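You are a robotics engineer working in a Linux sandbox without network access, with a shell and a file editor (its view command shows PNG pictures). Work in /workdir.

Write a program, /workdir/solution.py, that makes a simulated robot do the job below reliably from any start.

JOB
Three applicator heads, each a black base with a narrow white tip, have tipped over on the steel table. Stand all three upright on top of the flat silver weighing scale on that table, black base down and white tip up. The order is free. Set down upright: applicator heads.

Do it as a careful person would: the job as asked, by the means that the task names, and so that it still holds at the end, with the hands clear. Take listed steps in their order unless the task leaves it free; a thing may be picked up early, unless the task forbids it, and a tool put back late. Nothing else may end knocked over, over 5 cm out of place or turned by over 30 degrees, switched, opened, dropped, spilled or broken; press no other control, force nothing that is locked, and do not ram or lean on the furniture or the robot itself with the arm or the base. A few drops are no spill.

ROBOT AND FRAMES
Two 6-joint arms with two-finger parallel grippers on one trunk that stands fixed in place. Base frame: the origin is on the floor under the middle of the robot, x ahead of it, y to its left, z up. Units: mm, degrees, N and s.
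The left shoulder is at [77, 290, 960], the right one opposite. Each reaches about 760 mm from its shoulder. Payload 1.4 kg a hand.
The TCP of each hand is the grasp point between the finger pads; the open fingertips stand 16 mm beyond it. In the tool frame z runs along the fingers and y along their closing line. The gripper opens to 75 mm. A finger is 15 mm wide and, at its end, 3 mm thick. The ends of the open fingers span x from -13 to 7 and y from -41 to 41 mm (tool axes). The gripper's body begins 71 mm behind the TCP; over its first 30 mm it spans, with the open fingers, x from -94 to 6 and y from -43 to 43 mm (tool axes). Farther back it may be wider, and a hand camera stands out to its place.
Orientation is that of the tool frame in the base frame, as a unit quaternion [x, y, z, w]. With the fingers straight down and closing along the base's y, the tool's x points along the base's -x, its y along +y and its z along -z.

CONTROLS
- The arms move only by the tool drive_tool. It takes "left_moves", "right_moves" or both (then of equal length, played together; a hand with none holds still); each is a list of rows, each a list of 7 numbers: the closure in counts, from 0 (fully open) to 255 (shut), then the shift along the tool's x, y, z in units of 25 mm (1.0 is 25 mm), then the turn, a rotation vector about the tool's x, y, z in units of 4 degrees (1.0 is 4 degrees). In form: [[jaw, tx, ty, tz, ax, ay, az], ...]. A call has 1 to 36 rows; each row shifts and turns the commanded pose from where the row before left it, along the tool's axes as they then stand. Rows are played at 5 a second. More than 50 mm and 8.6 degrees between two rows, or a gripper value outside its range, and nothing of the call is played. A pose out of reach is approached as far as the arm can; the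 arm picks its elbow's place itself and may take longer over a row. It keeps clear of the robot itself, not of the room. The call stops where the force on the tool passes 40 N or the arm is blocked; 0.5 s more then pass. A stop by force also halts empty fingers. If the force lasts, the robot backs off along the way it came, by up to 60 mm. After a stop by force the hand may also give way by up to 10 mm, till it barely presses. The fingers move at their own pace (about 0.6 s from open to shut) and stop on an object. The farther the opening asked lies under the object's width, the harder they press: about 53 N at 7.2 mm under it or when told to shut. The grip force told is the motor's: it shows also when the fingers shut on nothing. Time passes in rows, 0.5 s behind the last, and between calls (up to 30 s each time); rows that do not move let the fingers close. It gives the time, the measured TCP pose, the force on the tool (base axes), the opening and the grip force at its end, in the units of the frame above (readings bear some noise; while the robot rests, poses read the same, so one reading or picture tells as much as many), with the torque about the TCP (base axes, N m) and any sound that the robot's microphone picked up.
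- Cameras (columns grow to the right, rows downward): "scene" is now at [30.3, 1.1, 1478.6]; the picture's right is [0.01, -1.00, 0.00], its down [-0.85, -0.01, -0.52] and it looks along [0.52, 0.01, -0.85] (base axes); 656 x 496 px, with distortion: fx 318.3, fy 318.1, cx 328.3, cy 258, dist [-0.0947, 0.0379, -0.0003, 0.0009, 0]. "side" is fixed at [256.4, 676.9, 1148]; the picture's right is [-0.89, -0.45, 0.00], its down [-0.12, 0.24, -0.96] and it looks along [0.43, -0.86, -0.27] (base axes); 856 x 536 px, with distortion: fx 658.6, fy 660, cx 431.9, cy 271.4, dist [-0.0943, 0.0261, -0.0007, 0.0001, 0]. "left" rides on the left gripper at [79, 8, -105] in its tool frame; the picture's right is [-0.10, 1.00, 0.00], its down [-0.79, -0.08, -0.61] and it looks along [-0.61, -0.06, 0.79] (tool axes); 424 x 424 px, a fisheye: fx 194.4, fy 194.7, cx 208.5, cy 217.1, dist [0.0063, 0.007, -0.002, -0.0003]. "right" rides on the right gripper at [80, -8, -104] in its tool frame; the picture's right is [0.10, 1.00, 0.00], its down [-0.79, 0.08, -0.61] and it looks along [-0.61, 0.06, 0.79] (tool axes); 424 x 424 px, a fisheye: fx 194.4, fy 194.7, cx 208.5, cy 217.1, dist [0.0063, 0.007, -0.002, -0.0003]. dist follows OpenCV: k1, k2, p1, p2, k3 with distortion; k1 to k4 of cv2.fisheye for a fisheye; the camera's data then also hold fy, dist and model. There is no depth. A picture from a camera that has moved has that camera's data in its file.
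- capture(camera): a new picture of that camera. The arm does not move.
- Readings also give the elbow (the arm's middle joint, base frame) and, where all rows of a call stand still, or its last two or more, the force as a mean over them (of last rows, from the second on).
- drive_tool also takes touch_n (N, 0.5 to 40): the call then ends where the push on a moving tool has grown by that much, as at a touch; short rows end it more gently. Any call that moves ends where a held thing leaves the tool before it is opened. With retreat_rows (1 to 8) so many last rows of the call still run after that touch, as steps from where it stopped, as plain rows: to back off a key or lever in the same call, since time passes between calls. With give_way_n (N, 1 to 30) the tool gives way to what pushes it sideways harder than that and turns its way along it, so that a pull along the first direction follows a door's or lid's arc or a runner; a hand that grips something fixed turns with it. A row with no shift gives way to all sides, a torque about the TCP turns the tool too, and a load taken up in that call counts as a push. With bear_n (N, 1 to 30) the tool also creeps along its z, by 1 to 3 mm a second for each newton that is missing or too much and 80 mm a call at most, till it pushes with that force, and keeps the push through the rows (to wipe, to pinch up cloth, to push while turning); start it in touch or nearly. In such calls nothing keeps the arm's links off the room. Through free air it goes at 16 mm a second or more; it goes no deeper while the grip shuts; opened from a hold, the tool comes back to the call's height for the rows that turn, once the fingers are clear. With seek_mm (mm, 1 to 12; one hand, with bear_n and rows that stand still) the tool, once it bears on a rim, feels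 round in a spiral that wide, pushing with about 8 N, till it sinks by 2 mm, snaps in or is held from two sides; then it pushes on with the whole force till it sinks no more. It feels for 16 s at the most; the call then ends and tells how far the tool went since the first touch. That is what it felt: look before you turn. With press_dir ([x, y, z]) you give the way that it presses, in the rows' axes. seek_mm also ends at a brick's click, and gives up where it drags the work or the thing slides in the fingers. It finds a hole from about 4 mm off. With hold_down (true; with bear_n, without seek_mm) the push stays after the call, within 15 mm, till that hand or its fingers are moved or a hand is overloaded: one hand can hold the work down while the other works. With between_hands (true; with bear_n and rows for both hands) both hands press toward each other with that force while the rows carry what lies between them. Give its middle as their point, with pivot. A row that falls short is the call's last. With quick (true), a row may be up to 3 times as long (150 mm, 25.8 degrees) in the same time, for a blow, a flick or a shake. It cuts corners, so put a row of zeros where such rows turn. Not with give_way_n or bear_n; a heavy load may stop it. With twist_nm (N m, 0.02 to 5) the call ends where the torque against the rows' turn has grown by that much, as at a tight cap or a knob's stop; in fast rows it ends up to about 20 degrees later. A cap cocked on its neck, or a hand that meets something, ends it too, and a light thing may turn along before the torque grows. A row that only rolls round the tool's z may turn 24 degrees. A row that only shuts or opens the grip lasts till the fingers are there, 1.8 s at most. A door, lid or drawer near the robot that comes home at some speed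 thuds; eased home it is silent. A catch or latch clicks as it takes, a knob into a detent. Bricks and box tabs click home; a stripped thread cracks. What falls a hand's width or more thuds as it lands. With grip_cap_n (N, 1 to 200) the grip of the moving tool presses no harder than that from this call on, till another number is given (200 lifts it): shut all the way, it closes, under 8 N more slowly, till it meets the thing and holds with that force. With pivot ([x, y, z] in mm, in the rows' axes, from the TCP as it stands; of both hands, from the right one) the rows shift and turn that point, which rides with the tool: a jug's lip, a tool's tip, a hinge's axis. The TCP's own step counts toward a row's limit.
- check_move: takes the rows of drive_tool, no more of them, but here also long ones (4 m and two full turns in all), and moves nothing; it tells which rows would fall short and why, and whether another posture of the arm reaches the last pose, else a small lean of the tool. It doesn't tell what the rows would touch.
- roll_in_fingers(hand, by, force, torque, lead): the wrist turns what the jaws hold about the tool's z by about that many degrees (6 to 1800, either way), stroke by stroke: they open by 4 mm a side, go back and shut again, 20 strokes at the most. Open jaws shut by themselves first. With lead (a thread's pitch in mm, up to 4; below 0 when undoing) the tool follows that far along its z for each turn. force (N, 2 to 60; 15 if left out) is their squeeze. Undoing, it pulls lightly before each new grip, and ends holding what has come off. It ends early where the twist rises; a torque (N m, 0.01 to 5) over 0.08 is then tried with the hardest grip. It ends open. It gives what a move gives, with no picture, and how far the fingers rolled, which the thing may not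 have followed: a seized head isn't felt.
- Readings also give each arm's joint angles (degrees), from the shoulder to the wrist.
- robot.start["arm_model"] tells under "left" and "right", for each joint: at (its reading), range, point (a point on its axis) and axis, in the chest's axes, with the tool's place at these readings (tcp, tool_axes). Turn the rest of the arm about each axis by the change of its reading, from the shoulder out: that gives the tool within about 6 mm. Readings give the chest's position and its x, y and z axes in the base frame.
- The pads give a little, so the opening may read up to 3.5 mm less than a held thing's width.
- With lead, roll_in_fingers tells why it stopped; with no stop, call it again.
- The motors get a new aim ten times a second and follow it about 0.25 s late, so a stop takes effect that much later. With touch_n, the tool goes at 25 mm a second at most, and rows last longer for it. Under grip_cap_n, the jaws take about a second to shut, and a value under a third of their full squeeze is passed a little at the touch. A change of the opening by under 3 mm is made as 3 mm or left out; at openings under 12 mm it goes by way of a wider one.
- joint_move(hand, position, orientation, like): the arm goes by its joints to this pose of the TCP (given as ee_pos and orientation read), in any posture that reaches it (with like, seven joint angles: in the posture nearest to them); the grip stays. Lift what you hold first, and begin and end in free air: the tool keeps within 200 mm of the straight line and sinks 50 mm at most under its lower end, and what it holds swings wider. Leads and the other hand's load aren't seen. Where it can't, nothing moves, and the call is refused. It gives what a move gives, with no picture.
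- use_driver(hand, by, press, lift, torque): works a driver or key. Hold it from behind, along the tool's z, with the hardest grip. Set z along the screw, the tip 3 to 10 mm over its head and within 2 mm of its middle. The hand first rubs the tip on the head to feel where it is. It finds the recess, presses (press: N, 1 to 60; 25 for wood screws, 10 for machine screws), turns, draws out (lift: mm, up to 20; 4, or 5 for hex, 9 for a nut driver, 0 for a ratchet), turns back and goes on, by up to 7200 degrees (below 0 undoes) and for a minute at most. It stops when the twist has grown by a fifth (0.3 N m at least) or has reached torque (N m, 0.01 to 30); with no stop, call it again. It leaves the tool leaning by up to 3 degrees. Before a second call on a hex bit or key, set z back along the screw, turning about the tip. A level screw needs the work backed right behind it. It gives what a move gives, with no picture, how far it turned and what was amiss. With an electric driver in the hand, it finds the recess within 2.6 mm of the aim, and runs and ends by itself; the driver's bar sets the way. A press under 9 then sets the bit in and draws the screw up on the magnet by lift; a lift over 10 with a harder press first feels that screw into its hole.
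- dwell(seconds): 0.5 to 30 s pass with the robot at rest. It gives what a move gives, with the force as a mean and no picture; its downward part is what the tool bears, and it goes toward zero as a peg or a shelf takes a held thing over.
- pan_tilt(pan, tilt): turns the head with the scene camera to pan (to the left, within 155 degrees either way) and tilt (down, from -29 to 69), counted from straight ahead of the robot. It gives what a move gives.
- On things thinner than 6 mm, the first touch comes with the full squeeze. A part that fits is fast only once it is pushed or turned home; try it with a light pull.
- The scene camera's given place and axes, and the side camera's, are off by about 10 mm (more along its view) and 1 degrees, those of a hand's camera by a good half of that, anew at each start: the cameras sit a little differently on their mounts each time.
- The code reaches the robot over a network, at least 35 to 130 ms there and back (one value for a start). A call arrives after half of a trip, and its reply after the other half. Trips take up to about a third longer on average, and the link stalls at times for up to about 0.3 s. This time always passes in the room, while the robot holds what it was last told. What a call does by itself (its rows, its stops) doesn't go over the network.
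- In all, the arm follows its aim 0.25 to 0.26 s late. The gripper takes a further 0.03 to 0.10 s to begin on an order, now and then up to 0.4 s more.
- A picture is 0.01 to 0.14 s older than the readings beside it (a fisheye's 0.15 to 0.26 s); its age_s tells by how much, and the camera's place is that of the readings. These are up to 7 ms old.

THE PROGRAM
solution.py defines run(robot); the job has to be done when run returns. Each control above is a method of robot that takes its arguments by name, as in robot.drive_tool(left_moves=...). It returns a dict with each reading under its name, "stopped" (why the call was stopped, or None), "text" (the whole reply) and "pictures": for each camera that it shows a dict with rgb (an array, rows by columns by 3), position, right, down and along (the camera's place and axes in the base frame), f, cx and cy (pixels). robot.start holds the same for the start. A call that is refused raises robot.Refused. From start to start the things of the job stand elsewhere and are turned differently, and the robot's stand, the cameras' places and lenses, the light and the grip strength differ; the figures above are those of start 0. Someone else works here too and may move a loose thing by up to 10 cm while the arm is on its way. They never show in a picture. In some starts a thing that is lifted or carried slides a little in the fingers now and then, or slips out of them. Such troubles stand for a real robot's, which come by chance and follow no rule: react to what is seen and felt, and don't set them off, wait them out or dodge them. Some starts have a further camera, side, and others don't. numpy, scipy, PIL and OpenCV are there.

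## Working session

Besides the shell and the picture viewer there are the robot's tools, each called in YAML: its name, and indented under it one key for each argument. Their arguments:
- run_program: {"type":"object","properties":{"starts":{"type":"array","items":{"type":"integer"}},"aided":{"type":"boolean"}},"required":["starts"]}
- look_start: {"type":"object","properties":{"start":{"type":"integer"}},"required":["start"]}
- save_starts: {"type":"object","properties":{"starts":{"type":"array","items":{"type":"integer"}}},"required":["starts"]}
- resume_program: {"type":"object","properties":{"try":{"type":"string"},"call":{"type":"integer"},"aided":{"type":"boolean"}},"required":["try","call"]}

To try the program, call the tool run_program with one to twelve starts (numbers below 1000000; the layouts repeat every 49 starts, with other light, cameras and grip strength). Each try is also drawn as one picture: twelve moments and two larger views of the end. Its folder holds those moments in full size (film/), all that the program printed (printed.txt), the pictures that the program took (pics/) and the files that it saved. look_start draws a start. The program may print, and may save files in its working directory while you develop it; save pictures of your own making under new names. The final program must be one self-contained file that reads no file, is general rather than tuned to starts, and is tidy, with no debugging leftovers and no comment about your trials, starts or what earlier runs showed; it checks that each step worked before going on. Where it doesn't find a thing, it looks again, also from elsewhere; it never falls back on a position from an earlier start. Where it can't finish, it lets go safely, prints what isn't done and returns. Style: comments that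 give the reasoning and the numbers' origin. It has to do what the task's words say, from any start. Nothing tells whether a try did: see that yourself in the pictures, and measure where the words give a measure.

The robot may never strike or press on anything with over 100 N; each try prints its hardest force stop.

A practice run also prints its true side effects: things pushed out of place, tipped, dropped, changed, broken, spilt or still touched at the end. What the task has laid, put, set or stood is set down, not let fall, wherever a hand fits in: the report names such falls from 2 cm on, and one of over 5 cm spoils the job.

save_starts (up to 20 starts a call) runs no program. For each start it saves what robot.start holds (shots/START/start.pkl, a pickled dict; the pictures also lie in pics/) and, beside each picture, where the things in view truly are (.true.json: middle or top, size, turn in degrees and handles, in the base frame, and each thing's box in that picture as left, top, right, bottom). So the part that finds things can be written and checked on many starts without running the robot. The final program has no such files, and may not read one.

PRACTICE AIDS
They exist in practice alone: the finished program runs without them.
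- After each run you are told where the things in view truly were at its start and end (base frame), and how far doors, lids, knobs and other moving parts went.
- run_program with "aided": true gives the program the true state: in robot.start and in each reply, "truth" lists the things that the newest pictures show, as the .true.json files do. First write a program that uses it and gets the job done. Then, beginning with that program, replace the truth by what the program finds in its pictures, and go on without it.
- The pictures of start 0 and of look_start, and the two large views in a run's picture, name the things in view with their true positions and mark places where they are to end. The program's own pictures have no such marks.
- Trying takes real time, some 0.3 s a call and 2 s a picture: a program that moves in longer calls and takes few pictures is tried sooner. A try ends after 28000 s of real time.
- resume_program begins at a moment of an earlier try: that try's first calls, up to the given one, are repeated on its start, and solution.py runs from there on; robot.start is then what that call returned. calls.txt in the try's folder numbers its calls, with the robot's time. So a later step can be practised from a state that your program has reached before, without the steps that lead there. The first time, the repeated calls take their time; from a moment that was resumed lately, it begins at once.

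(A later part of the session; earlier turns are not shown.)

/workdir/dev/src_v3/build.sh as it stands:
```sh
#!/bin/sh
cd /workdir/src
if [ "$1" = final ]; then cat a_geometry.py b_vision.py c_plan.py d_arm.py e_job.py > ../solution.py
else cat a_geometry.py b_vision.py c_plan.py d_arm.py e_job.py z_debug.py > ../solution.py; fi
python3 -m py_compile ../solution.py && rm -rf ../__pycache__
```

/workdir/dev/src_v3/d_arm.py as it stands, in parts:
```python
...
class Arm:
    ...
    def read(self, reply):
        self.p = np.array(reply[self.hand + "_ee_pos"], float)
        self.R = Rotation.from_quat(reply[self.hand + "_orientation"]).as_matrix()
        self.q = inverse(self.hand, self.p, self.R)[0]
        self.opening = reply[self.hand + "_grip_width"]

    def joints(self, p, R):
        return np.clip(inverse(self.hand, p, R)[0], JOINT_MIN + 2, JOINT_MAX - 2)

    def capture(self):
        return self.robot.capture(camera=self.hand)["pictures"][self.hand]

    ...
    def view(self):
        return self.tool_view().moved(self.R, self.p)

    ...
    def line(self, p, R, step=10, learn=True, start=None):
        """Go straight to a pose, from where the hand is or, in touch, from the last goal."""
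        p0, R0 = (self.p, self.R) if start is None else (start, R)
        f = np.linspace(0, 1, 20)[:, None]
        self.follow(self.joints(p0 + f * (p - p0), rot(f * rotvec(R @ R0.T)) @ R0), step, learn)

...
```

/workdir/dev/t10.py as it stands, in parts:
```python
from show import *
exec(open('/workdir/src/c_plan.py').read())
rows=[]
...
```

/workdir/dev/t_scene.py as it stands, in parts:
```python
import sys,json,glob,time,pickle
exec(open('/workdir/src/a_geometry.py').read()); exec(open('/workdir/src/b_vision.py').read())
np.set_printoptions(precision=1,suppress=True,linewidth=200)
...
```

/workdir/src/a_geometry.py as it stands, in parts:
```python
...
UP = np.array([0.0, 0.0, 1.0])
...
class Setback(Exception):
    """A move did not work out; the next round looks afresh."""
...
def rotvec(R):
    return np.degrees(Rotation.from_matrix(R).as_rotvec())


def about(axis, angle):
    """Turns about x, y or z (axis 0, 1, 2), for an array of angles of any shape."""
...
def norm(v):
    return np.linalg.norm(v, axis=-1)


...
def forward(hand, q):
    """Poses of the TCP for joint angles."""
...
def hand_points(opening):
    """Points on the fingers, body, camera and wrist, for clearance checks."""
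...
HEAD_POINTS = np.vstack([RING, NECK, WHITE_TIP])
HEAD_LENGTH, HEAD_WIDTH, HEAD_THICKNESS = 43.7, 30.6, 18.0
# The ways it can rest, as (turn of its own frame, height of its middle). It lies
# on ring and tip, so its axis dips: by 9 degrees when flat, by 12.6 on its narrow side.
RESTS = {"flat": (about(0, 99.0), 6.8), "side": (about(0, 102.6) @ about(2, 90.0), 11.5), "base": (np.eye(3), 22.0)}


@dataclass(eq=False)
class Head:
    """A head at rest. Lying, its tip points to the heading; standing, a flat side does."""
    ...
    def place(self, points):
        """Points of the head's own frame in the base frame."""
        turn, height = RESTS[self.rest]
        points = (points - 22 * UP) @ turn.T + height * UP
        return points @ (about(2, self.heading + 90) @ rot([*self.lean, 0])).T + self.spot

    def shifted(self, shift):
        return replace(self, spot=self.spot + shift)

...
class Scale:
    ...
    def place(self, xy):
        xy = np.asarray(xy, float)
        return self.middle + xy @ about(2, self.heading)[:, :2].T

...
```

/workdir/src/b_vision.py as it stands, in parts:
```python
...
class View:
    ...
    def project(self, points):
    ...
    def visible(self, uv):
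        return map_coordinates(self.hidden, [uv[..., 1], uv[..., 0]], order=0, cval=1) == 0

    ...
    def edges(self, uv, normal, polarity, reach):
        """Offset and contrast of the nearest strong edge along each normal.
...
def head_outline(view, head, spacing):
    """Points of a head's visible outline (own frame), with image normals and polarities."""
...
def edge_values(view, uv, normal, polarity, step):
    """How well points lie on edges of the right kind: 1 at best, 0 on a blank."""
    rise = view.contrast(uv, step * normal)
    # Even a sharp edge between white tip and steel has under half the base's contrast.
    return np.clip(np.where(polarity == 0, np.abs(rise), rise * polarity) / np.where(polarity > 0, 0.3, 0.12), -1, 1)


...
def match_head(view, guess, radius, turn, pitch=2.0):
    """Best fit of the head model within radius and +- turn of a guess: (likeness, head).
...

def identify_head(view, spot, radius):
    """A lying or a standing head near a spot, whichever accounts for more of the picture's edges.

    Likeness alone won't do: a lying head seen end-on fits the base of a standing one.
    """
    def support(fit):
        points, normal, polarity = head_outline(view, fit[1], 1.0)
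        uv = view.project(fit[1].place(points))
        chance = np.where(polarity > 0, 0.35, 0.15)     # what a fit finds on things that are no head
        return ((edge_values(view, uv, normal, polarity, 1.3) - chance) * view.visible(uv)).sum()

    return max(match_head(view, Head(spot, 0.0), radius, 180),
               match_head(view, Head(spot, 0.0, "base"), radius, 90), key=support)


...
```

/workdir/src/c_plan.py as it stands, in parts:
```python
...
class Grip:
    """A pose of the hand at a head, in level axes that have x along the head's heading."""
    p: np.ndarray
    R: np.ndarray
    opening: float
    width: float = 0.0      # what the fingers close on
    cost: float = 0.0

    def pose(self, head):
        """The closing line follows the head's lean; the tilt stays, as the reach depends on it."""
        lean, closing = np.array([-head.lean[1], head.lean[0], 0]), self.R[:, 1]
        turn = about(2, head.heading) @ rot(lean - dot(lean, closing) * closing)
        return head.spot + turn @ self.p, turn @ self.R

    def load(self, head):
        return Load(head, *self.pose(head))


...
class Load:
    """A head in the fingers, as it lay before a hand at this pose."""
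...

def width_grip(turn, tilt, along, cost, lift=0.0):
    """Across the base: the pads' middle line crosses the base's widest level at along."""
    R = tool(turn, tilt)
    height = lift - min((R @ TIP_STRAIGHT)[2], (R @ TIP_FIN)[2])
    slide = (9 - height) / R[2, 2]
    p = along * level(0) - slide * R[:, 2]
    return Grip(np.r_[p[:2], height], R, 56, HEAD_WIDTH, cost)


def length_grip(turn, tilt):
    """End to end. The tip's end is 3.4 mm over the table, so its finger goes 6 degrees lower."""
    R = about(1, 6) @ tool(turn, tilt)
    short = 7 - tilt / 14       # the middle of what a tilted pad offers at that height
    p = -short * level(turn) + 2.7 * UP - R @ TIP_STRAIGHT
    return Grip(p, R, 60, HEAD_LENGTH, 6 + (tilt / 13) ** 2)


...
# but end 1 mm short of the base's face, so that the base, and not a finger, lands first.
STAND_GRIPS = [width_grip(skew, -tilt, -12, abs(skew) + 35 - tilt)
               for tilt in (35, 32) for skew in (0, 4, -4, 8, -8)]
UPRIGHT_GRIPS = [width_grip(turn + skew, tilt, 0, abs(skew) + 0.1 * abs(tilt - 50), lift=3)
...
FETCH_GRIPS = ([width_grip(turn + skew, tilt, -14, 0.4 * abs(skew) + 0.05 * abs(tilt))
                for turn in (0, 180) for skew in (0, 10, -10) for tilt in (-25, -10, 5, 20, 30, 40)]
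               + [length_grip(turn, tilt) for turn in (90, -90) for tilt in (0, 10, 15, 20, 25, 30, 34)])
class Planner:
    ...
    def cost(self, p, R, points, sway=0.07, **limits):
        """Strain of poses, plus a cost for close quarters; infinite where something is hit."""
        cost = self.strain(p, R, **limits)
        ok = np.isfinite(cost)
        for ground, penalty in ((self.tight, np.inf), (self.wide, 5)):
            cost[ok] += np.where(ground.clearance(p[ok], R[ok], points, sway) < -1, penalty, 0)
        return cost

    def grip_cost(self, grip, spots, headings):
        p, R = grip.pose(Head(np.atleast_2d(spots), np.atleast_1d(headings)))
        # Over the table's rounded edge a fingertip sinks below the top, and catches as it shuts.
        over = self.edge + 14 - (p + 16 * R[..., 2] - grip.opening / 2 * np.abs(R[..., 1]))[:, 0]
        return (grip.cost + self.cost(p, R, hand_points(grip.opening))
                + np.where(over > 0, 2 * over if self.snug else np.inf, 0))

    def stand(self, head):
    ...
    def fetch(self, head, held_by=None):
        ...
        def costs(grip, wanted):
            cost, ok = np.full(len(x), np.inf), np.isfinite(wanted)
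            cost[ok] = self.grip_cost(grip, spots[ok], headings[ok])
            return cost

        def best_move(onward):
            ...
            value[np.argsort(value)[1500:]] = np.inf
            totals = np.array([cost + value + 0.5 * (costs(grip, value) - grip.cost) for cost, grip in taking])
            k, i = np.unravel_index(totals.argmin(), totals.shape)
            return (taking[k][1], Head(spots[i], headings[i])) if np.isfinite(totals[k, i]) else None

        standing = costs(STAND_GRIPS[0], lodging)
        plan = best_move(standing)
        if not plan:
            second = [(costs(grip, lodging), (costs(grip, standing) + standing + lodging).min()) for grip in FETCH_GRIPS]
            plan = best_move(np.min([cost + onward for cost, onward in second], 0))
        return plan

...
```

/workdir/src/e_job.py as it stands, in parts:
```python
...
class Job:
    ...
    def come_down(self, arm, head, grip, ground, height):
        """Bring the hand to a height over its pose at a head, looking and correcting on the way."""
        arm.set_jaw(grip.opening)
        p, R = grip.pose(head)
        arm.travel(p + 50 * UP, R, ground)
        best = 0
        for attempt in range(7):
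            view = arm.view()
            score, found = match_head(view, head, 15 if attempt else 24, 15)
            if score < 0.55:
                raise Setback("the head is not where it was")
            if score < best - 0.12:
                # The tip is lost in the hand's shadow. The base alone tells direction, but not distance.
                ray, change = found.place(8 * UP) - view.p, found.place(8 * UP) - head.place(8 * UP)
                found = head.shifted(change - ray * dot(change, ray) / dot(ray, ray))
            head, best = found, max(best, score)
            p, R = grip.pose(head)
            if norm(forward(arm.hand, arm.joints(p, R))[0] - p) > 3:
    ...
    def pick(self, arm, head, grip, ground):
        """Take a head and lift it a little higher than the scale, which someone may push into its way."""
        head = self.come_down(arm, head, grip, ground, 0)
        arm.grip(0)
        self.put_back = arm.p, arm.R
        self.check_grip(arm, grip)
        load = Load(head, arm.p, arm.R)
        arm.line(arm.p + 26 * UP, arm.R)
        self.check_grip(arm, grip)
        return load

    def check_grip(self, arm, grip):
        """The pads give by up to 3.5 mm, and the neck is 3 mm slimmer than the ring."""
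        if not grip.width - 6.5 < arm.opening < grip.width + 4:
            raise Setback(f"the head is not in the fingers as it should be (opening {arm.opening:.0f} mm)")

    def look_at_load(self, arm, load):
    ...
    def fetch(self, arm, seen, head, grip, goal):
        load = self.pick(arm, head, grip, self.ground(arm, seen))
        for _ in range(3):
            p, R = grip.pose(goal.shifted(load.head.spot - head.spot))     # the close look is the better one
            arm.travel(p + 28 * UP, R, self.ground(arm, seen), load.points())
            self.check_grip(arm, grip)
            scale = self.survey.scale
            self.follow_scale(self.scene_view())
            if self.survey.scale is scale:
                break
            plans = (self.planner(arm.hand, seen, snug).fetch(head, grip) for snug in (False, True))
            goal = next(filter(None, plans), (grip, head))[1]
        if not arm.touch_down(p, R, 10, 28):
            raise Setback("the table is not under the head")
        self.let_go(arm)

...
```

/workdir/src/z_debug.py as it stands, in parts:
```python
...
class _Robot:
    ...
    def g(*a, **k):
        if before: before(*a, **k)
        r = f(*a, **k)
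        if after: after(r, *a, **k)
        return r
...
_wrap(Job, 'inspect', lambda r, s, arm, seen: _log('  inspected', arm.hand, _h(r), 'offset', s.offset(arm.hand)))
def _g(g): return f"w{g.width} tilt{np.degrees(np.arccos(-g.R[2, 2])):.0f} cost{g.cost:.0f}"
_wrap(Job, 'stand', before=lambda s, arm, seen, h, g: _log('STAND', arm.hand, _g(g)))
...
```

```bash
cd /workdir; cp -r src dev/src_v4; python3 - <<'EOF'
import re
def sub(path, old, new, count=1):
    s = open(path).read()
    assert s.count(old) >= 1, (path, old)
    assert count != 1 or s.count(old) == 1, (path, old, s.count(old))
    open(path, 'w').write(s.replace(old, new))

# geometry
sub('src/a_geometry.py', "HEAD_LENGTH, HEAD_WIDTH, HEAD_THICKNESS = 43.7, 30.6, 18.0\n", "")
sub('src/a_geometry.py', """RESTS = {"flat": (about(0, 99.0), 6.8), "side": (about(0, 102.6) @ about(2, 90.0), 11.5), "base": (np.eye(3), 22.0)}""",
"""RESTS = {"flat": (about(0, 99.0), 6.8),
         "side": (about(0, 102.6) @ about(2, 90.0), 11.5),
         "base": (np.eye(3), 22.0)}""")

# vision
sub('src/b_vision.py', '''def identify_head(view, spot, radius):
    """A lying or a standing head near a spot, whichever accounts for more of the picture's edges.

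    Likeness alone won't do: a lying head seen end-on fits the base of a standing one.
    """
    def support(fit):
        points, normal, polarity = head_outline(view, fit[1], 1.0)
        uv = view.project(fit[1].place(points))
        chance = np.where(polarity > 0, 0.35, 0.15)     # what a fit finds on things that are no head
        return ((edge_values(view, uv, normal, polarity, 1.3) - chance) * view.visible(uv)).sum()

    return max(match_head(view, Head(spot, 0.0), radius, 180),
               match_head(view, Head(spot, 0.0, "base"), radius, 90), key=support)
''', '''def support(view, head):
    """How much of a picture's edges a fit accounts for.

    Likeness can't tell rests apart: a lying head seen end-on fits the base of a standing one.
    """
    points, normal, polarity = head_outline(view, head, 1.0)
    uv = view.project(head.place(points))
    chance = np.where(polarity > 0, 0.35, 0.15)     # what a fit finds on things that are no head
    return ((edge_values(view, uv, normal, polarity, 1.3) - chance) * view.visible(uv)).sum()


def identify_head(view, spot, radius):
    """A lying or a standing head near a spot, whichever has more support: (likeness, head)."""
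    return max(match_head(view, Head(spot, 0.0), radius, 180),
               match_head(view, Head(spot, 0.0, "base"), radius, 90), key=lambda fit: support(view, fit[1]))


def match_lying_side(view, guess, radius):
    """Like match_head, from just above a head, where it shows whether it has rolled onto its narrow side.

    The wrong one of the two has at most 60 % of the right one's support; in doubt it lies flat.
    """
    fit = match_head(view, guess, radius, 15)
    if guess.standing:
        return fit
    rolled = match_head(view, replace(guess, rest="side"), radius, 15)
    return rolled if rolled[0] > 0.55 and support(view, rolled[1]) > 1.3 * support(view, fit[1]) else fit
''')

# planning
sub('src/c_plan.py', """    opening: float
    width: float = 0.0      # what the fingers close on
    cost: float = 0.0
""", """    opening: float
    cost: float = 0.0
""")
sub('src/c_plan.py', """        return head.spot + turn @ self.p, turn @ self.R
""", """        lift = 5 * (head.rest == "side")    # the ring's middle is that much higher than when flat
        return head.spot + turn @ self.p + lift * UP, turn @ self.R
""")
sub('src/c_plan.py', "def width_grip(turn, tilt, along, cost, lift=0.0):", "def width_grip(turn, tilt, along, cost, lift=0.0, opening=56):")
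sub('src/c_plan.py', "R, 56, HEAD_WIDTH, cost)", "R, opening, cost)")
sub('src/c_plan.py', "Grip(p, R, 60, HEAD_LENGTH, 6 + (tilt / 13) ** 2)", "Grip(p, R, 60, 6 + (tilt / 13) ** 2)")
sub('src/c_plan.py', """STAND_GRIPS = [width_grip(skew, -tilt, -12, abs(skew) + 35 - tilt)
               for tilt in (35, 32) for skew in (0, 4, -4, 8, -8)]""",
"""STAND_GRIPS = [width_grip(skew, -tilt, -12, abs(skew) + 35 - tilt + (56 - opening) / 3, opening=opening)
               for opening in (56, 48) for tilt in (35, 32) for skew in (0, 4, -4, 8, -8)]""")
sub('src/c_plan.py', """        over = self.edge + 14 - (p + 16 * R[..., 2] - grip.opening / 2 * np.abs(R[..., 1]))[:, 0]
        return (grip.cost + self.cost(p, R, hand_points(grip.opening))
                + np.where(over > 0, 2 * over if self.snug else np.inf, 0))
""", """        inside = (p + 16 * R[..., 2] - grip.opening / 2 * np.abs(R[..., 1]))[:, 0] - self.edge
        return (grip.cost + self.cost(p, R, hand_points(grip.opening)) + np.maximum(20 - inside, 0)
                + np.where((inside > 6) | self.snug, 0, np.inf))
""")
sub('src/c_plan.py', """            second = [(costs(grip, lodging), (costs(grip, standing) + standing + lodging).min()) for grip in FETCH_GRIPS]
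            plan = best_move(np.min([cost + onward for cost, onward in second], 0))
""", """            plan = best_move(np.min([costs(grip, lodging) + (costs(grip, standing) + standing + lodging).min()
                                     for grip in FETCH_GRIPS], 0))
""")

# arm
sub('src/d_arm.py', """    def capture(self):
""", """    def reaches(self, p, R):
        reached, axes = forward(self.hand, self.joints(p, R))
        return norm(reached - p) < 3 and norm(rotvec(axes.T @ R)) < 1

    def capture(self):
""")

# job
sub('src/e_job.py', """            score, found = match_head(view, head, 15 if attempt else 24, 15)
""", """            score, found = match_head(view, head, 15, 15) if attempt else match_lying_side(view, head, 24)
""")
sub('src/e_job.py', """            p, R = grip.pose(head)
            if norm(forward(arm.hand, arm.joints(p, R))[0] - p) > 3:
                raise Setback("the head is out of reach that way")
            miss = arm.p - p
""", """            # At a joint's limit, a skewed grip only turns the head, but one out of level rolls it over.
            poses = [grip.pose(replace(head, heading=head.heading + skew)) for skew in (0, 4, -4)]
            poses = [pose for pose in poses if arm.reaches(*pose)]
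            if not poses:
                raise Setback("the head is out of reach that way")
            p, R = poses[0]
            miss = arm.p - p
""")
sub('src/e_job.py', """        self.check_grip(arm, grip)
        load = Load(head, arm.p, arm.R)
        arm.line(arm.p + 26 * UP, arm.R)
        self.check_grip(arm, grip)
        return load

    def check_grip(self, arm, grip):
        \"\"\"The pads give by up to 3.5 mm, and the neck is 3 mm slimmer than the ring.\"\"\"
        if not grip.width - 6.5 < arm.opening < grip.width + 4:
""", """        load = Load(head, arm.p, arm.R)
        self.check_grip(arm, load)
        arm.line(arm.p + 26 * UP, arm.R)
        self.check_grip(arm, load)
        return load

    def check_grip(self, arm, load):
        \"\"\"The pads give by up to 3.5 mm, and the neck is 3 mm slimmer than the ring.\"\"\"
        if not -6.5 < arm.opening - np.ptp(load.points()[:, 1]) < 4:
""")
sub('src/e_job.py', "self.check_grip(arm, grip)", "self.check_grip(arm, load)", 0)
sub('src/e_job.py', """            p, R = grip.pose(goal.shifted(load.head.spot - head.spot))     # the close look is the better one
""", """            # The close look has corrected the head's place, and so the goal's.
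            p, R = grip.pose(Head(goal.spot + load.head.spot - head.spot, goal.heading, load.head.rest))
""")
sub('src/z_debug.py', 'f"w{g.width} tilt', 'f"o{g.opening} tilt')
EOF
src/build.sh; grep -n "width\b" dev/t_plan.py dev/z_dist.py dev/t17.py dev/brief.sh dev/dist.py; cat dev/t_plan.py; cat dev/t17.py
```

```text
dev/t_plan.py:32:            t=plan[1]; out('  ',hand,'fetch',h.spot[:2],f'h{wrap(h.heading):.0f}',g.width,desc(hand,*g.pose(h)),'->',t.spot[:2],wrap(t.heading),desc(hand,*g.pose(t))); S.heads[k]=Head(t.spot+np.r_[N(3,2),0],t.heading+N(2.5))
dev/dist.py:22:        if m and w0 and abs(float(m[1])-w0)>0.8: out.append(f'{l[:11]} width {w0}->{m[1]}'); w0=float(m[1])
from t_scene import *
for f in 'c_plan d_arm e_job'.split(): exec(open(f'/workdir/src/{f}.py').read())
def layout(i,err=8):
    T=json.load(open(f'/workdir/shots/{i}/pics/000_scene.true.json'))['things']
    ts=[t for t in T if t['name']=='parts scale'][0]
    hs=sorted([t['centre'] for t in T if t['name']=='applicator head'])
    dx,dy=hs[0][0]-600,hs[0][1]+132
    cl=(MAP_POINTS[...,0]>545+dx)&(MAP_POINTS[...,1]<-247+dy)
    return Survey(Scale(np.r_[ts['centre'][:2],818.],ts['yaw']-90),480+err+dx,cl,[Head(np.r_[h[:2],800.],-90.) for h in hs],[])
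def desc(hand,p,R):
    q,D=inverse(hand,p,R); return f"tilt{np.degrees(np.arccos(-R[2,2])):.0f} D{D:.0f} roll{q[5]:.0f}"
class A:
    def __init__(s,h): s.hand=h
def solve(S,out=print,rng=None):
    J=Job.__new__(Job); J.arms={h:A(h) for h in SIDE}; J.offsets={}; J.survey=S; J.attempts=[]; seq=''
    N=lambda s,n=None: rng.normal(0,s,n) if rng else 0*np.ones(n or ())
    for rnd in range(20):
        c=J.choose()
        if not c: break
        hand,h=c[0].hand,c[1]; k=S.heads.index(h); J.attempts.append((h,hand,'look'))
        for move in sorted(MOVES,key=lambda m:J.tried(h,hand,m)//2):
            J.attempts.append((h,hand,move)); plan=J.plan(move,hand,h,h)
            if plan: break
        if not plan: out('   NO PLAN',hand,h); seq+='?'; continue
        move,snug=move
        g=plan[0]; seq+=(move[0] if hand=='right' else move[0].upper())+"'"*snug
        if move=='stand':
            r=J.planner(hand,h).set_up(g.load(h),[J.hands_for(x)[0] for x in J.to_do() if x is not h])
            if r is None: out('   NO SPOT'); seq+='!'; continue
            out('  ',hand,'stand',h.spot[:2],g.cost,desc(hand,*g.pose(h)),'->',r[0][:2],f'inset{S.scale.inset(r[0]):.0f}',desc(hand,r[1],r[2])); S.heads[k]=Head(r[0],np.degrees(np.arctan2(r[2][1,2],r[2][0,2])),'base'); S.done.append(S.heads[k])
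        elif move=='fetch':
            t=plan[1]; out('  ',hand,'fetch',h.spot[:2],f'h{wrap(h.heading):.0f}',g.width,desc(hand,*g.pose(h)),'->',t.spot[:2],wrap(t.heading),desc(hand,*g.pose(t))); S.heads[k]=Head(t.spot+np.r_[N(3,2),0],t.heading+N(2.5))
        else:
            v=plan[1]; out('  ',hand,'drag',h.spot[:2],f'h{wrap(h.heading):.0f}',desc(hand,*g.pose(h)),v[:2]); S.heads[k]=Head(h.spot+v+np.r_[N(7,2),0],h.heading+N(16))
    return len(S.done),seq
def disturb(S,rng):
    for _ in range(200):
        k=rng.integers(4); d=rng.uniform(40,100)*level(rng.uniform(0,360)); T=copy.deepcopy(S)
        if k<3: T.heads[k]=Head(T.heads[k].spot+d,-90+rng.uniform(-30,30))
        else: T.scale=Scale(T.scale.middle+d,T.scale.heading)
        ok=k<3 or T.scale.corners()[:,0].min()>T.edge-10 and not (footprint(T.scale.corners())&T.clutter).any() and T.scale.corners()[:,0].max()<T.edge+300
        for h in T.heads: ok&=Ground(T,np.zeros(3),10,h).gap(h.place(HEAD_POINTS[::8])).min()>-2 and T.edge+30<h.spot[0]<765
        if ok: return T,k
    return S,None
if __name__=='__main__':
  mode=sys.argv[1]; ids=eval(sys.argv[2]); verbose=len(sys.argv)>3
  for i in ids:
    rng=np.random.default_rng(i); S=layout(i%49,rng.uniform(6,14)); k=None
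    if mode=='d': S,k=disturb(S,rng)
    t0=time.time(); hs=[h.spot[:2] for h in S.heads]; r=solve(S,print if verbose else lambda *a:None,rng)
    print('==',i,k,S.scale.middle[:2],f'{wrap(S.scale.heading):.0f} e{S.edge:.0f}',r,f'{time.time()-t0:.0f}s',[(h.spot[:2],round(h.heading)) for h in S.heads if h not in S.done] or '',flush=True)
# flat against narrow side, on the first close look
from show import *
def support(view,fit):
    points, normal, polarity = head_outline(view, fit[1], 1.0)
    uv = view.project(fit[1].place(points))
    chance = np.where(polarity > 0, 0.35, 0.15)
    return ((edge_values(view, uv, normal, polarity, 1.3) - chance) * view.visible(uv)).sum()
for pat in sys.argv[1:]:
  for d in sorted(glob.glob('/workdir/runs/'+pat+'*')):
    run=os.path.basename(d); S=snaps(run); L=open(d+'/log.txt').read().split('\n')
    for l in L:
        if any(k in l for k in ('] STAND','] FETCH','] DRAG')):
            n=min(k for k in S if k>int(l[1:4])); s=S[n]; v=view_of(s); g=Head(*s['fits'][0]['guess'])
            a,b=(match_head(v,replace(g,rest=r),24,15) for r in ('flat','side'))
            print(run,n,f"flat {a[0]:.2f} {support(v,a):.0f} side {b[0]:.2f} {support(v,b):.0f} ratio {support(v,b)/support(v,a):.2f} diff {b[0]-a[0]:.2f}",l[12:40],flush=True)
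```

```bash
cd /workdir; python3 - <<'EOF'
def sub(path, old, new):
    s = open(path).read()
    assert s.count(old) == 1, (path, old)
    open(path, 'w').write(s.replace(old, new))
sub('src/b_vision.py', '''    """Like match_head, from just above a head, where it shows whether it has rolled onto its narrow side.

    The wrong one of the two has at most 60 % of the right one's support; in doubt it lies flat.
    """''', '''    """Like match_head, from just above a head, where it shows if that has rolled onto its narrow side.

    If so, that fit has over 1.6 times the flat one's support; if not, it has less than the flat one.
    """''')
sub('src/b_vision.py', "def match_lying_side(", "def match_rest(")
sub('src/e_job.py', "match_lying_side(", "match_rest(")
sub('dev/t_plan.py', "g.width", "g.opening")
EOF
src/build.sh; nproc; cd dev; (python3 t_plan.py n "range(0,25)" > /tmp/n1.txt 2>&1 &) ; (python3 t_plan.py n "range(25,49)" > /tmp/n2.txt 2>&1 &); (python3 t_plan.py d "range(0,30)" > /tmp/d1.txt 2>&1 &); python3 t_plan.py d "range(30,60)" > /tmp/d2.txt 2>&1; sleep 20; cat /tmp/n1.txt /tmp/n2.txt | awk '{$1="";print}' | cut -c1-110
```

```text
2
 0 None [613. 34.] 8 e491 (3, 'sdsFS') 2s
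 1 None [689. -19.] -159 e540 (3, 'fsdsDFS') 3s
 2 None [646. 55.] 177 e488 (3, 'sdfsFS') 3s
 3 None [594. 3.] 1 e487 (3, 'sdfsFS') 3s
 4 None [669. -4.] -3 e494 (3, 'sdsFS') 2s
 5 None [574. 85.] -1 e492 (3, 'sdsFS') 2s
 6 None [587. 84.] -164 e490 (3, 'sdfsFS') 3s
 7 None [644. 77.] -174 e491 (3, 'sdsFS') 2s
 8 None [695. -20.] -16 e539 (3, 'fsdsDFS') 3s
 9 None [619. 44.] 171 e493 (3, 'sdfsFS') 3s
 10 None [568. 86.] 4 e494 (3, 'sdsFS') 2s
 11 None [634. 75.] 11 e487 (3, 'sdsFS') 2s
 12 None [713. 31.] -82 e538 (3, 'fsdsDFS') 3s
 13 None [624. 105.] 178 e493 (3, 'sdsFS') 2s
 14 None [661. 99.] 8 e543 (3, 'dfsdfsDFS') 5s
 15 None [649. -21.] -84 e492 (3, 'sdfsFS') 3s
 16 None [610. 31.] -165 e491 (3, 'sdfsFS') 3s
 17 None [595. 20.] 93 e493 (3, 'sdfsFS') 3s
 18 None [666. -29.] 90 e489 (3, 'sdsFS') 2s
 19 None [594. -3.] -174 e489 (3, 'sdsFS') 2s
 20 None [630. -17.] 160 e488 (3, 'sdsFS') 2s
 21 None [648. 36.] 162 e492 (3, 'sdfsFS') 3s
 22 None [633. -23.] -13 e539 (3, 'fsdfsDFS') 4s
 23 None [644. -12.] 6 e492 (3, 'sdfsFS') 3s
 24 None [639. 28.] -98 e489 (3, 'sdfsFS') 3s
 25 None [663. -22.] -175 e487 (3, 'sdfsFS') 3s
 26 None [580. 30.] -168 e490 (3, 'sdfsFS') 3s
 27 None [649. -36.] 172 e492 (3, 'sdsFS') 2s
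 28 None [621. 87.] -6 e493 (3, 'sdsFS') 2s
 29 None [591. 42.] 11 e486 (3, 'sdfsFS') 3s
 30 None [582. 115.] 1 e488 (3, 'sdsDFS') 4s
 31 None [598. 36.] -3 e493 (3, 'sdfsFS') 3s
 32 None [628. 66.] -177 e487 (3, 'sdsFS') 2s
 33 None [641. 90.] -91 e490 (3, 'sdsDFS') 4s
 34 None [657. 40.] 169 e486 (3, 'sdsFS') 2s
 35 None [623. 23.] -94 e489 (3, 'sdsFS') 2s
 36 None [587. 22.] 16 e487 (3, 'sdfsFS') 3s
 37 None [575. 4.] 5 e492 (3, 'sdfsFS') 3s
 38 None [670. 15.] -7 e490 (3, 'sdfsFS') 3s
 39 None [577. 45.] -8 e490 (3, 'sdfsFS') 3s
 40 None [586. -49.] -180 e492 (3, 'sdsFS') 2s
 41 None [590. 34.] 10 e494 (3, 'sdfsFS') 3s
 42 None [632. 75.] -96 e542 (3, 'dffsdffsDFS') 10s
 43 None [637. 88.] -17 e491 (3, 'sdfsFS') 3s
 44 None [597. 26.] -160 e487 (3, 'sdfsFS') 3s
 45 None [588. 49.] 177 e491 (3, 'sdfsFS') 3s
 46 None [604. 69.] -6 e493 (3, 'sdfsFS') 3s
 47 None [632. -28.] 166 e542 (3, 'fsdfsDFS') 3s
 48 None [657. 32.] 2 e489 (3, 'sdfsFS') 2s
```

```bash
cd /workdir; cat /tmp/d1.txt /tmp/d2.txt | awk '{$1="";print}' | cut -c1-130 | grep -v "(3, " ; cat /tmp/d1.txt /tmp/d2.txt | wc -l; ls runs | tail -5; sed -n 55,72p runs/019_start177147/calls.txt; grep -n "Setback\|SURVEY" runs/019_start177147/log.txt | head -12
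```

```text
60
018_start248832
018_start262147
019_start177147
019_start248832
019_start50022
55 99.8 s drive_tool
56 101.3 s drive_tool
57 101.4 s capture
58 103.1 s drive_tool
59 105.1 s drive_tool
60 105.2 s capture
61 110.0 s drive_tool
62 111.6 s drive_tool
63 114.3 s drive_tool
64 119.5 s drive_tool
65 119.6 s capture
66 126.9 s drive_tool
67 127.0 s capture
68 127.5 s capture
69 130.4 s drive_tool
70 130.5 s capture
71 132.4 s drive_tool
72 132.6 s capture
4:[  4     8] SURVEY edge 540.0 ['[ 648.5 -136.8  800. ] h-91', '[ 746.3 -138.1  800. ] h-89', '[681.4 174.3 800. ] h-86'] 
22:[ 16    35] SURVEY edge 538.0 ['[ 598.2 -142.5  800. ] h-69', '[ 746.2 -138.1  800. ] h-89', '[681.3 174.4 800. ] h-86'] 
60:[ 47    83] SURVEY edge 538.0 ['[ 746.2 -138.2  800. ] h-89', '[ 592.3 -107.2  800. ] h-99', '[681.4 174.1 800. ] h-87'] 
81:[ 61   110] Setback: the head is not in the fingers as it should be (opening 18 mm).
86:[ 65   120] SURVEY edge 540.0 ['[ 746.1 -138.2  800. ] h-90', '[681.3 174.1 800. ] h-87', '[ 596.9 -102.9  800. ] h-107'] 
125:[ 97   170] SURVEY edge 538.0 ['[ 746.1 -138.2  800. ] h-89', '[681.2 174.4 800. ] h-86', '[ 592.7 -119.9  800. ] h-104'] 
142:[108   190] Setback: the head is not where it was.
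146:[111   197] SURVEY edge 538.0 ['[ 746.2 -138.2  800. ] h-90', '[681.5 174.3 800. ] h-86', '[ 592.9 -119.9  800. ] h-104'] 
158:[118   211] Setback: the head is not where it was.
162:[121   218] SURVEY edge 538.0 ['[ 746.1 -138.2  800. ] h-89', '[681.6 174.2 800. ] h-86', '[ 592.7 -119.9  800. ] h-104'] 
174:[128   233] Setback: the head is not where it was.
178:[131   240] SURVEY edge 538.0 ['[ 746.3 -138.3  800. ] h-89', '[681.3 174.1 800. ] h-86', '[ 592.9 -119.9  800. ] h-104'] 
```

resume_program:
  try: "019_start177147"
  call: 64

```text
start 177147: the program ran to its end; ended at 728 s after 271 calls; force stops 0; side effects: head is still touched; picture: runs/020_start177147/film.png
truly, at the start (base frame, mm): applicator head middle [650.0, -132.0, 807.0], turned 0.0 degrees; parts scale middle [713.0, 31.0, 809.0], turned 8.0 degrees; applicator head middle [680.0, 188.0, 807.0], turned 0.0 degrees; applicator head middle [750.0, -132.0, 807.0], turned 0.0 degrees
truly, at the end (base frame, mm): applicator head middle [639.0, 32.0, 840.0], turned 0.0 degrees; parts scale middle [713.0, 31.0, 809.0], turned 8.0 degrees; applicator head middle [595.0, 208.0, 807.0], turned -15.0 degrees; applicator head middle [259.0, -442.0, 961.0], turned -26.0 degrees
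truly, parts that move: parts scale tare button slides from 0 (shut) to 2 (open) mm: -0 at the start, -0 to -0 on the way, -0 at the end; spray bottle trigger turns from 0 (shut) to 20 (open) degrees: -0 at the start, -0 to -0 on the way, -0 at the end; inspection lamp switch slides from 0 (shut) to 2 (open) mm: -0 at the start, -0 to -0 on the way, -0 at the end
13 Setback: the head is not where it was.
120 Setback: the hand camera does not find the head.
137 Setback: the hand camera does not find the head.
154 Setback: the hand camera does not find the head.
171 Setback: the hand camera does not find the head.
188 Setback: the hand camera does not find the head.
214 Setback: the head is not in the fingers as it should be (opening 7 mm).
256 Setback: the hand camera does not find the head.
271 Not done: 3 of the 3 heads could not be stood upright on the scale.
```

```bash
cd /workdir; grep -v "     err" runs/020_start177147/log.txt | cut -c1-170 | head -150
```

```text
[  6   124]    scale () 0.91 [709.2  21.1] -84
[  6   124] SURVEY edge 538.0 ['[ 746.2 -138.2  800. ] h-90', '[681.3 174.4 800. ] h-86', '[ 596.9 -102.9  800. ] h-106'] 
[  8   130]    fit 0.67 [602.  -80.9 793.3] h53 d [ 5.1 22.  -6.7] lean [5.9 0.3] 
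[  8   130]    fit 0.54 [600.1 -76.2 781. ] h-71 STANDING d [  3.2  26.6 -19. ] lean [3.1 0.4] 
[  9   130]    scale (6,) 0.92 [709.2  21.1] -83
[  9   130]    scale (130,) 0.92 [709.2  21.1] -83
[  9   130]   inspected right [602.  -80.9 793.3] h53 offset [ 5.1 22.  -6.7]
[  9   130] FETCH right o56 tilt40 cost2 -> [ 604.1 -164.   793.3] h75
[ 11   136]    fit 0.58 [616.4 -56.3 786.3] h71 d [14.3 24.6 -7. ] lean [-2.8  0. ] 
[ 11   136]    fit 0.63 [626.1 -43.8 769.9] h42 SIDE d [ 24.1  37.  -23.4] lean [ 1.6 -0.6] 
[ 13   139]    fit 0.54 [610.8 -61.1 792.5] h77 d [-5.6 -4.8  6.2] lean [-4.3  0.6] 
[ 13   139] Setback: the head is not where it was.
[ 16   146]    scale () 0.91 [709.2  21.1] -84
[ 16   146] SURVEY edge 538.0 ['[ 746.2 -138.3  800. ] h-89', '[681.3 174.1 800. ] h-87', '[ 597.  -102.8  800. ] h-106'] 
[ 18   153]    fit 0.75 [609.3 -86.6 763.9] h-101 d [  7.2  -5.8 -29.4] lean [2.8 0.3] 
[ 18   153]    fit 0.56 [606.9 -72.6 776.3] h111 STANDING d [  4.8   8.1 -17. ] lean [-0.7 -0.1] 
[ 19   153]    scale (6,) 0.92 [709.2  21.1] -83
[ 19   153]    scale (130,) 0.92 [709.2  21.1] -83
[ 19   153]   inspected right [609.3 -86.6 763.9] h-101 offset [ 12.3  16.2 -36.1]
[ 19   153] FETCH right o60 tilt34 cost13 -> [589.3 -92.  763.9] h-98
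[ 21   156]    fit 0.73 [ 599.6 -101.4  783.8] h-103 d [ -9.7 -14.8  19.9] lean [0.6 0.7] 
[ 21   156]    fit 0.84 [ 593.4 -101.7  785.5] h-104 SIDE d [-15.9 -15.1  21.6] lean [-2.2  1.4] 
[ 23   158]    fit 0.82 [ 591.1 -104.4  784.5] h-104 SIDE d [-2.2 -2.7 -1. ] lean [-2.   0.6] 
[ 26   162]    fit 0.92 [ 595.6 -105.8  782.6] h-104 SIDE d [ 4.5 -1.4 -1.9] lean [-2.5  0.3] 
[ 30   167]    fit 0.91 [ 595.8 -105.6  783.6] h-104 SIDE d [0.2 0.2 1. ] lean [-2.3  0.4] 
[ 30   167]   in place, miss [-1.1  1.5  0. ]
[ 31   170]    grip 0 -> 44.2
[ 34   173]    scale (6,) 0.92 [709.2  21.1] -83
[ 34   173]    scale (130,) 0.92 [709.2  21.1] -83
[ 41   183]    touch True [ 3.   2.9 -2.6]
[ 42   185]    grip 64 -> 64.2
[ 45   192]    scale () 0.91 [709.2  21.1] -84
[ 45   192] SURVEY edge 538.0 ['[ 746.2 -138.1  800. ] h-89', '[681.3 174.1 800. ] h-86', '[ 578.9 -111.2  800. ] h-102'] 
[ 47   198]    fit 0.72 [ 583.9 -100.1  774.8] h-97 d [-7.3 -5.1 10.9] lean [ 2.5 -1.1] 
[ 47   198]    fit 0.71 [604.8 -62.7 758.9] h-50 STANDING d [13.6 32.3 -4.9] lean [-2.3  0.1] 
[ 48   198]    scale (6,) 0.93 [709.2  21.1] -83
[ 48   198]    scale (130,) 0.93 [709.2  21.1] -83
[ 48   198]   inspected right [ 583.9 -100.1  774.8] h-97 offset [  5.   11.  -25.2]
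[ 48   198] STAND right o48 tilt35 cost3
[ 48   198]   spot [669.4  27.4 792.8] az28 tilt54 of 66 inset40
[ 50   205]    fit 0.59 [ 584.1 -107.1  765.1] h-106 d [ 0.2 -6.9 -9.7] lean [1.3 0.1] 
[ 50   205]    fit 0.88 [ 580.1 -107.3  772.7] h-99 SIDE d [-3.9 -7.2 -2.1] lean [-8.3  0.1] 
[ 52   207]    fit 0.72 [ 581.2 -100.9  778.7] h-102 SIDE d [1.1 6.5 6. ] lean [3.7 0.1] 
[ 55   211]    fit 0.79 [582.7 -97.8 777.4] h-97 SIDE d [0.9 5.7 4.5] lean [ 4.2 -0.2] 
[ 59   216]    fit 0.78 [582.7 -97.7 777. ] h-96 SIDE d [-0.   0.1 -0.4] lean [5.1 0.1] 
[ 63   221]    fit 0.76 [583.1 -98.8 779.6] h-97 SIDE d [ 0.4 -1.   2.5] lean [4.1 0.2] 
[ 63   221]   in place, miss [-1.8  0.6  6.8]
[ 64   225]    grip 0 -> 17.9
[ 66   227]    scale (6,) 0.93 [709.2  21.1] -83
[ 66   227]    scale (130,) 0.93 [709.2  21.1] -83
[ 66   227]   spot [659.5  26.4 792.8] az-1 tilt65 of 71 inset30
[ 68   234]    scale (6,) 0.81 [707.2  20.9] -83
[ 68   234]    scale (130,) 0.81 [707.2  20.9] -83
[ 69   234]    fit 0.71 [ 580.6 -100.6  793.2] h-97 SIDE d [-2.5 -1.8 13.6] lean [-2.2  0. ] 
[ 69   234]   spot [659.5  26.4 792.8] az-1 tilt65 of 71 inset30
[ 77   246]    touch True [2.7 3.3 5.9]
[ 78   247]    grip 38 -> 38.0
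[ 80   250]    fit 0.66 [655.8   9.5 790.9] h-91 d [ -6.4 -20.2  -7.8] lean [-1.1 -0.1] 
[ 80   250]    fit 0.81 [660.3  23.2 792.9] h87 STANDING d [-1.9 -6.5 -5.8] lean [ 0.9 -1.5] 
[ 82   256]    scale () 0.91 [709.2  21.1] -84
[ 84   259]    scale () 0.90 [706.8  24.9] -84
[ 86   263]    scale () 0.88 [709.8  15.1] -84
[ 88   266]    scale () 0.89 [709.2  21.1] -84
[ 91   276]    fit 0.92 [694.3 -22.  760.3] h-25 d [ 67.7 -53.6 -57.7] lean [ 3.4 -0.7] 
[ 91   276]    fit 0.87 [651.9  10.7 800. ] h86 STANDING d [ 25.3 -20.8 -18. ] lean [ 4.3 -0.4] 
[ 91   276]    fit 0.58 [564.7 561.8 815.8] h36 d [ 8.7  3.8 15.8] lean [-1.8  0.1] 
[ 91   276]    fit 0.40 [578.3 577.  811.7] h112 STANDING d [22.3 19.  11.7] lean [-0.8  0.2] 
[ 91   276]    fit 0.99 [ 766.4 -135.1  788.4] h-37 d [ 55.1 -52.3 -29.6] lean [ 3.8 -0.4] 
[ 91   276]    fit 0.60 [ 731.9 -104.1  810.5] h91 STANDING d [ 20.6 -21.3  -7.5] lean [ 0.8 -0.3] 
[ 91   276]    fit 0.44 [528.2 139.6 779.8] h-71 d [  8.2 -10.4 -20.2] lean [-0.5  0.4] 
[ 91   276]    fit 0.24 [519.7 157.7 816.8] h2 STANDING d [-0.3  7.7 16.8] lean [ 4. -0.] 
[ 91   276]    fit 0.41 [517.1 317.6 790.5] h-10 d [ 7.1  7.6 -9.5] lean [6.9 0.1] 
[ 91   276]    fit 0.40 [509.4 323.5 775.3] h80 STANDING d [ -0.6  13.5 -24.7] lean [-2.2  2. ] 
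[ 91   276]    fit 0.39 [ 511.2 -261.5  811.8] h-78 d [ 1.2 16.5 11.8] lean [-2.9 -0. ] 
[ 91   276]    fit 0.35 [ 509.8 -260.2  801.1] h-70 STANDING d [-0.2 17.8  1.1] lean [-1.3 -0.9] 
[ 91   276]    fit 0.42 [528.7  64.2 778.4] h-72 d [  8.7  -7.8 -21.6] lean [-0.6  0.3] 
[ 91   276]    fit 0.37 [546.3  37.2 746. ] h-6 STANDING d [ 26.3 -34.8 -54. ] lean [-11.1  -0.1] 
[ 91   276]    fit 0.41 [528.   94.5 779.7] h-73 d [  8.   -1.5 -20.3] lean [-0.3  0.3] 
[ 91   276]    fit 0.35 [546.   68.  746.5] h-4 STANDING d [ 26.  -28.  -53.5] lean [-11.3  -0.2] 
[ 91   276]    fit 0.40 [524.7 -55.2 785.8] h70 d [  4.7 -19.2 -14.2] lean [ 1.  -0.3] 
[ 91   276]    fit 0.40 [546.9 -77.6 743.4] h-3 STANDING d [ 26.9 -41.6 -56.6] lean [-9.4  0.1] 
[ 91   276]    fit 0.40 [517.4 393.5 800.1] h75 d [7.4 3.5 0.1] lean [-3.2 -0.1] 
[ 91   276]    fit 0.36 [489.  362.9 812.1] h-50 STANDING d [-21.  -27.1  12.1] lean [-6.1 -1.1] 
[ 91   276]    fit 0.55 [781.3 -55.5 802.7] h-41 d [ 27.5 -18.8 -15.3] lean [4.7 0.3] 
[ 91   276]    fit 0.20 [779.3 -55.6 814.1] h55 STANDING d [ 25.5 -18.9  -3.9] lean [0. 0.] 
[ 91   276]    fit 0.72 [ 791.4 -275.2  784.9] h-62 d [ 41.4 -41.2 -15.1] lean [ 3.8 -0.4] 
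[ 91   276]    fit 0.31 [ 762.7 -266.6  788.9] h-78 STANDING d [ 12.7 -32.6 -11.1] lean [-0.6 -0.1] 
[ 91   276]    fit 0.70 [ 728.9 -290.   777.5] h-80 d [ 30.9 -56.  -22.5] lean [ 5.  -0.3] 
[ 91   276]    fit 0.31 [ 723.4 -272.5  785.8] h92 STANDING d [ 25.4 -38.5 -14.2] lean [0.8 0. ] 
[ 94   287]    fit 0.92 [595.6  38.7 719.9] h37 d [ 49.6  72.7 -80.1] lean [9.6 0.4] 
[ 94   287]    fit 0.86 [560.2 -11.5 782.9] h104 STANDING d [ 14.2  22.5 -17.1] lean [-5.3 -1.3] 
[ 94   287]    fit 0.90 [604.6 166.1 718.6] h-93 d [ 46.6  86.1 -81.4] lean [-5.6  0.5] 
[ 94   287]    fit 0.47 [582.4 131.8 766.5] h-59 STANDING d [ 24.4  51.8 -33.5] lean [1.4 0.1] 
[ 94   287]    fit 0.63 [ 646.7 -173.   768. ] h-84 d [ 34.7  -5.  -32. ] lean [ 0.3 -0. ] 
[ 94   287]    fit 0.43 [ 620.8 -175.   803.6] h40 STANDING d [ 8.8 -7.   3.6] lean [-0.4 -0.6] 
[ 94   287]    fit 0.54 [651.4 -23.7 824.5] h67 d [ 7.1 16.   6.5] lean [ 2.2 -0.3] 
[ 94   287]    fit 0.46 [679.2   0.4 788.6] h28 STANDING d [ 35.   40.1 -29.4] lean [-3.8  0. ] 
[ 94   287]    fit 0.72 [613.1 -13.1 853.6] h92 d [-25.5 -45.7  35.6] lean [8.4 0.1] 
[ 94   287]    fit 0.38 [634.8  15.6 831.6] h13 STANDING d [ -3.9 -17.   13.6] lean [0.2 0. ] 
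[ 94   287]    fit 0.67 [630.8 -21.  849.9] h-5 d [-43.1 -20.2  31.9] lean [ 0.6 -0.1] 
[ 94   287]    fit 0.42 [672.6  -2.1 793.7] h25 STANDING d [ -1.3  -1.4 -24.3] lean [-2.8  0.2] 
[ 94   287] SURVEY edge 538.0 ['[ 745.9 -138.3  800. ] h-90', '[681.5 174.4 800. ] h-86'] 
[ 96   294]    fit 0.88 [ 767.9 -123.8  764. ] h-85 d [ 17.    3.4 -10.8] lean [-3.2  1.8] 
[ 96   294]    fit 0.60 [ 764.3 -105.6  767.3] h-37 STANDING d [13.4 21.7 -7.5] lean [5.7 0.4] 
[ 97   294]    scale (6,) 0.90 [707.2  20.9] -83
[ 97   294]    scale (130,) 0.90 [707.2  20.9] -83
[ 97   294]   inspected right [ 767.9 -123.8  764. ] h-85 offset [ 22.   14.5 -36. ]
[ 97   294] DRAG right o0 tilt63 cost0 [-147.9  -15.5   -0. ]
[ 99   300]    fit 0.86 [ 770.9 -129.6  770.5] h-89 d [ 3.1 -5.8  6.5] lean [-0.7  2.1] 
[ 99   300]    fit 0.58 [ 788.3 -155.7  745.5] h-94 SIDE d [ 20.5 -31.9 -18.5] lean [-6.5 -0.3] 
[101   301]    fit 0.94 [ 774.9 -129.2  770.6] h-90 d [3.9 0.4 0.2] lean [-2.5  2.3] 
[101   301]   in place, miss [ 2.7 -7.1 15.1]
[106   317]    scale () 0.87 [707.2  20.9] -84
[108   321]    scale () 0.89 [706.8  24.9] -84
[110   324]    scale () 0.87 [709.8  15.1] -84
[112   328]    scale () 0.89 [709.2  21.1] -84
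[115   338]    fit 0.94 [684.2 -32.6 751.2] h-26 d [ 60.2 -46.6 -48.8] lean [ 3.8 -0.6] 
[115   338]    fit 0.83 [638.1   3.7 795.3] h91 STANDING d [ 14.1 -10.3  -4.7] lean [ 3.1 -0.2] 
[115   338]    fit 0.61 [551.8 569.2 810.6] h36 d [11.8 11.2 10.6] lean [-0.8  0.1] 
[115   338]    fit 0.39 [551.  565.6 812.4] h-57 STANDING d [11.   7.6 12.4] lean [ 0.8 -0.3] 
[115   338]    fit 1.00 [ 617.6 -153.7  780.8] h-53 d [ 27.6 -39.7 -19.2] lean [ 6.6 -0.5] 
[115   338]    fit 0.62 [ 600.7 -127.9  797.2] h90 STANDING d [ 10.7 -13.9  -2.8] lean [-0.  -0.7] 
[115   338]    fit 0.68 [ 809.9 -272.4  787.5] h-64 d [ 33.9 -36.4 -12.5] lean [ 3.9 -0.3] 
[115   338]    fit 0.34 [ 796.1 -271.1  787.7] h-83 STANDING d [ 20.1 -35.1 -12.3] lean [-0.5 -0.1] 
[115   338]    fit 0.69 [ 657.1 -294.   776.7] h-76 d [ 23.1 -58.  -23.3] lean [ 5.3 -0.3] 
[115   338]    fit 0.31 [ 651.6 -280.2  783.1] h90 STANDING d [ 17.6 -44.2 -16.9] lean [0.9 0. ] 
[115   338]    fit 0.51 [757.5 -60.9 804.9] h-18 d [ 21.6 -22.3 -13.1] lean [ 5.2 -0.4] 
[115   338]    fit 0.23 [758.  -56.  816.2] h54 STANDING d [ 22.1 -17.4  -1.8] lean [ 0.1 -0. ] 
[118   347]    fit 0.89 [579.6  38.5 732.9] h39 d [ 43.6  64.5 -67.1] lean [8.8 0.6] 
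[118   347]    fit 0.88 [544.  -13.1 794.7] h100 STANDING d [ 8.  12.9 -5.3] lean [-5.4 -2. ] 
[118   347]    fit 0.93 [590.  169.8 727.6] h-92 d [ 42.   77.8 -72.4] lean [-4.8  0.6] 
[118   347]    fit 0.51 [571.3 143.6 768.6] h-62 STANDING d [ 23.3  51.6 -31.4] lean [1.3 0.1] 
[118   347]    fit 0.95 [ 537.8 -162.6  760. ] h-82 d [ 17.8  -0.6 -40. ] lean [-1.3  1.3] 
[118   347]    fit 0.66 [ 542.2 -141.6  744.9] h-98 STANDING d [ 22.2  20.4 -55.1] lean [ 6.3 -1.4] 
[118   347]    fit 0.54 [653.1  -8.6 803.4] h-33 d [ 13.1  25.4 -14.6] lean [1.3 0.5] 
[118   347]    fit 0.42 [661.4   0.3 799.2] h22 STANDING d [ 21.4  34.3 -18.8] lean [-2.4 -0.1] 
[118   347]    fit 0.64 [615.2 -23.8 859.7] h-1 d [-17.3 -17.6  41.7] lean [ 1.6 -0.2] 
[118   347]    fit 0.42 [661.1   0.5 799.4] h21 STANDING d [ 28.5   6.6 -18.6] lean [-2.3 -0.1] 
[118   347]    fit 0.68 [605.4  -5.8 854.7] h93 d [-25.3 -47.9  36.7] lean [7.4 0.1] 
[118   347]    fit 0.39 [628.   26.4 831.5] h13 STANDING d [ -2.7 -15.7  13.5] lean [ 0.7 -0.1] 
[118   347]    fit 0.70 [658.1  21.7 825.5] h55 d [-11.6  14.9   7.5] lean [ 8.  -0.4] 
[118   347]    fit 0.42 [661.5   0.7 799.1] h21 STANDING d [ -8.2  -6.2 -18.9] lean [-2.4  0. ] 
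[118   347]    fit 0.33 [ 613.  -113.9  801.4] h-39 d [-17.   -1.9   1.4] lean [1.  0.1] 
[118   347]    fit 0.21 [ 618.2 -120.5  784.1] h25 STANDING d [-11.8  -8.5 -15.9] lean [-1.2  0. ] 
[118   347] SURVEY edge 538.0 ['[ 618.2 -138.8  800. ] h-82', '[681.3 174.3 800. ] h-85', '[ 537.8 -162.6  800. ] h-82'] 
[120   353]    fit 0.42 [ 601.7 -139.   765. ] h57 d [41.8  9.1  1. ] lean [ 3.5 -0.1] 
[120   353]    fit 0.37 [ 610.5 -123.4  761.8] h15 STANDING d [50.7 24.7 -2.2] lean [-0.4 -0.4] 
[120   353] Setback: the hand camera does not find the head.
[123   359]    scale () 0.89 [709.2  21.1] -84
[125   363]    scale () 0.88 [706.8  24.9] -84
```

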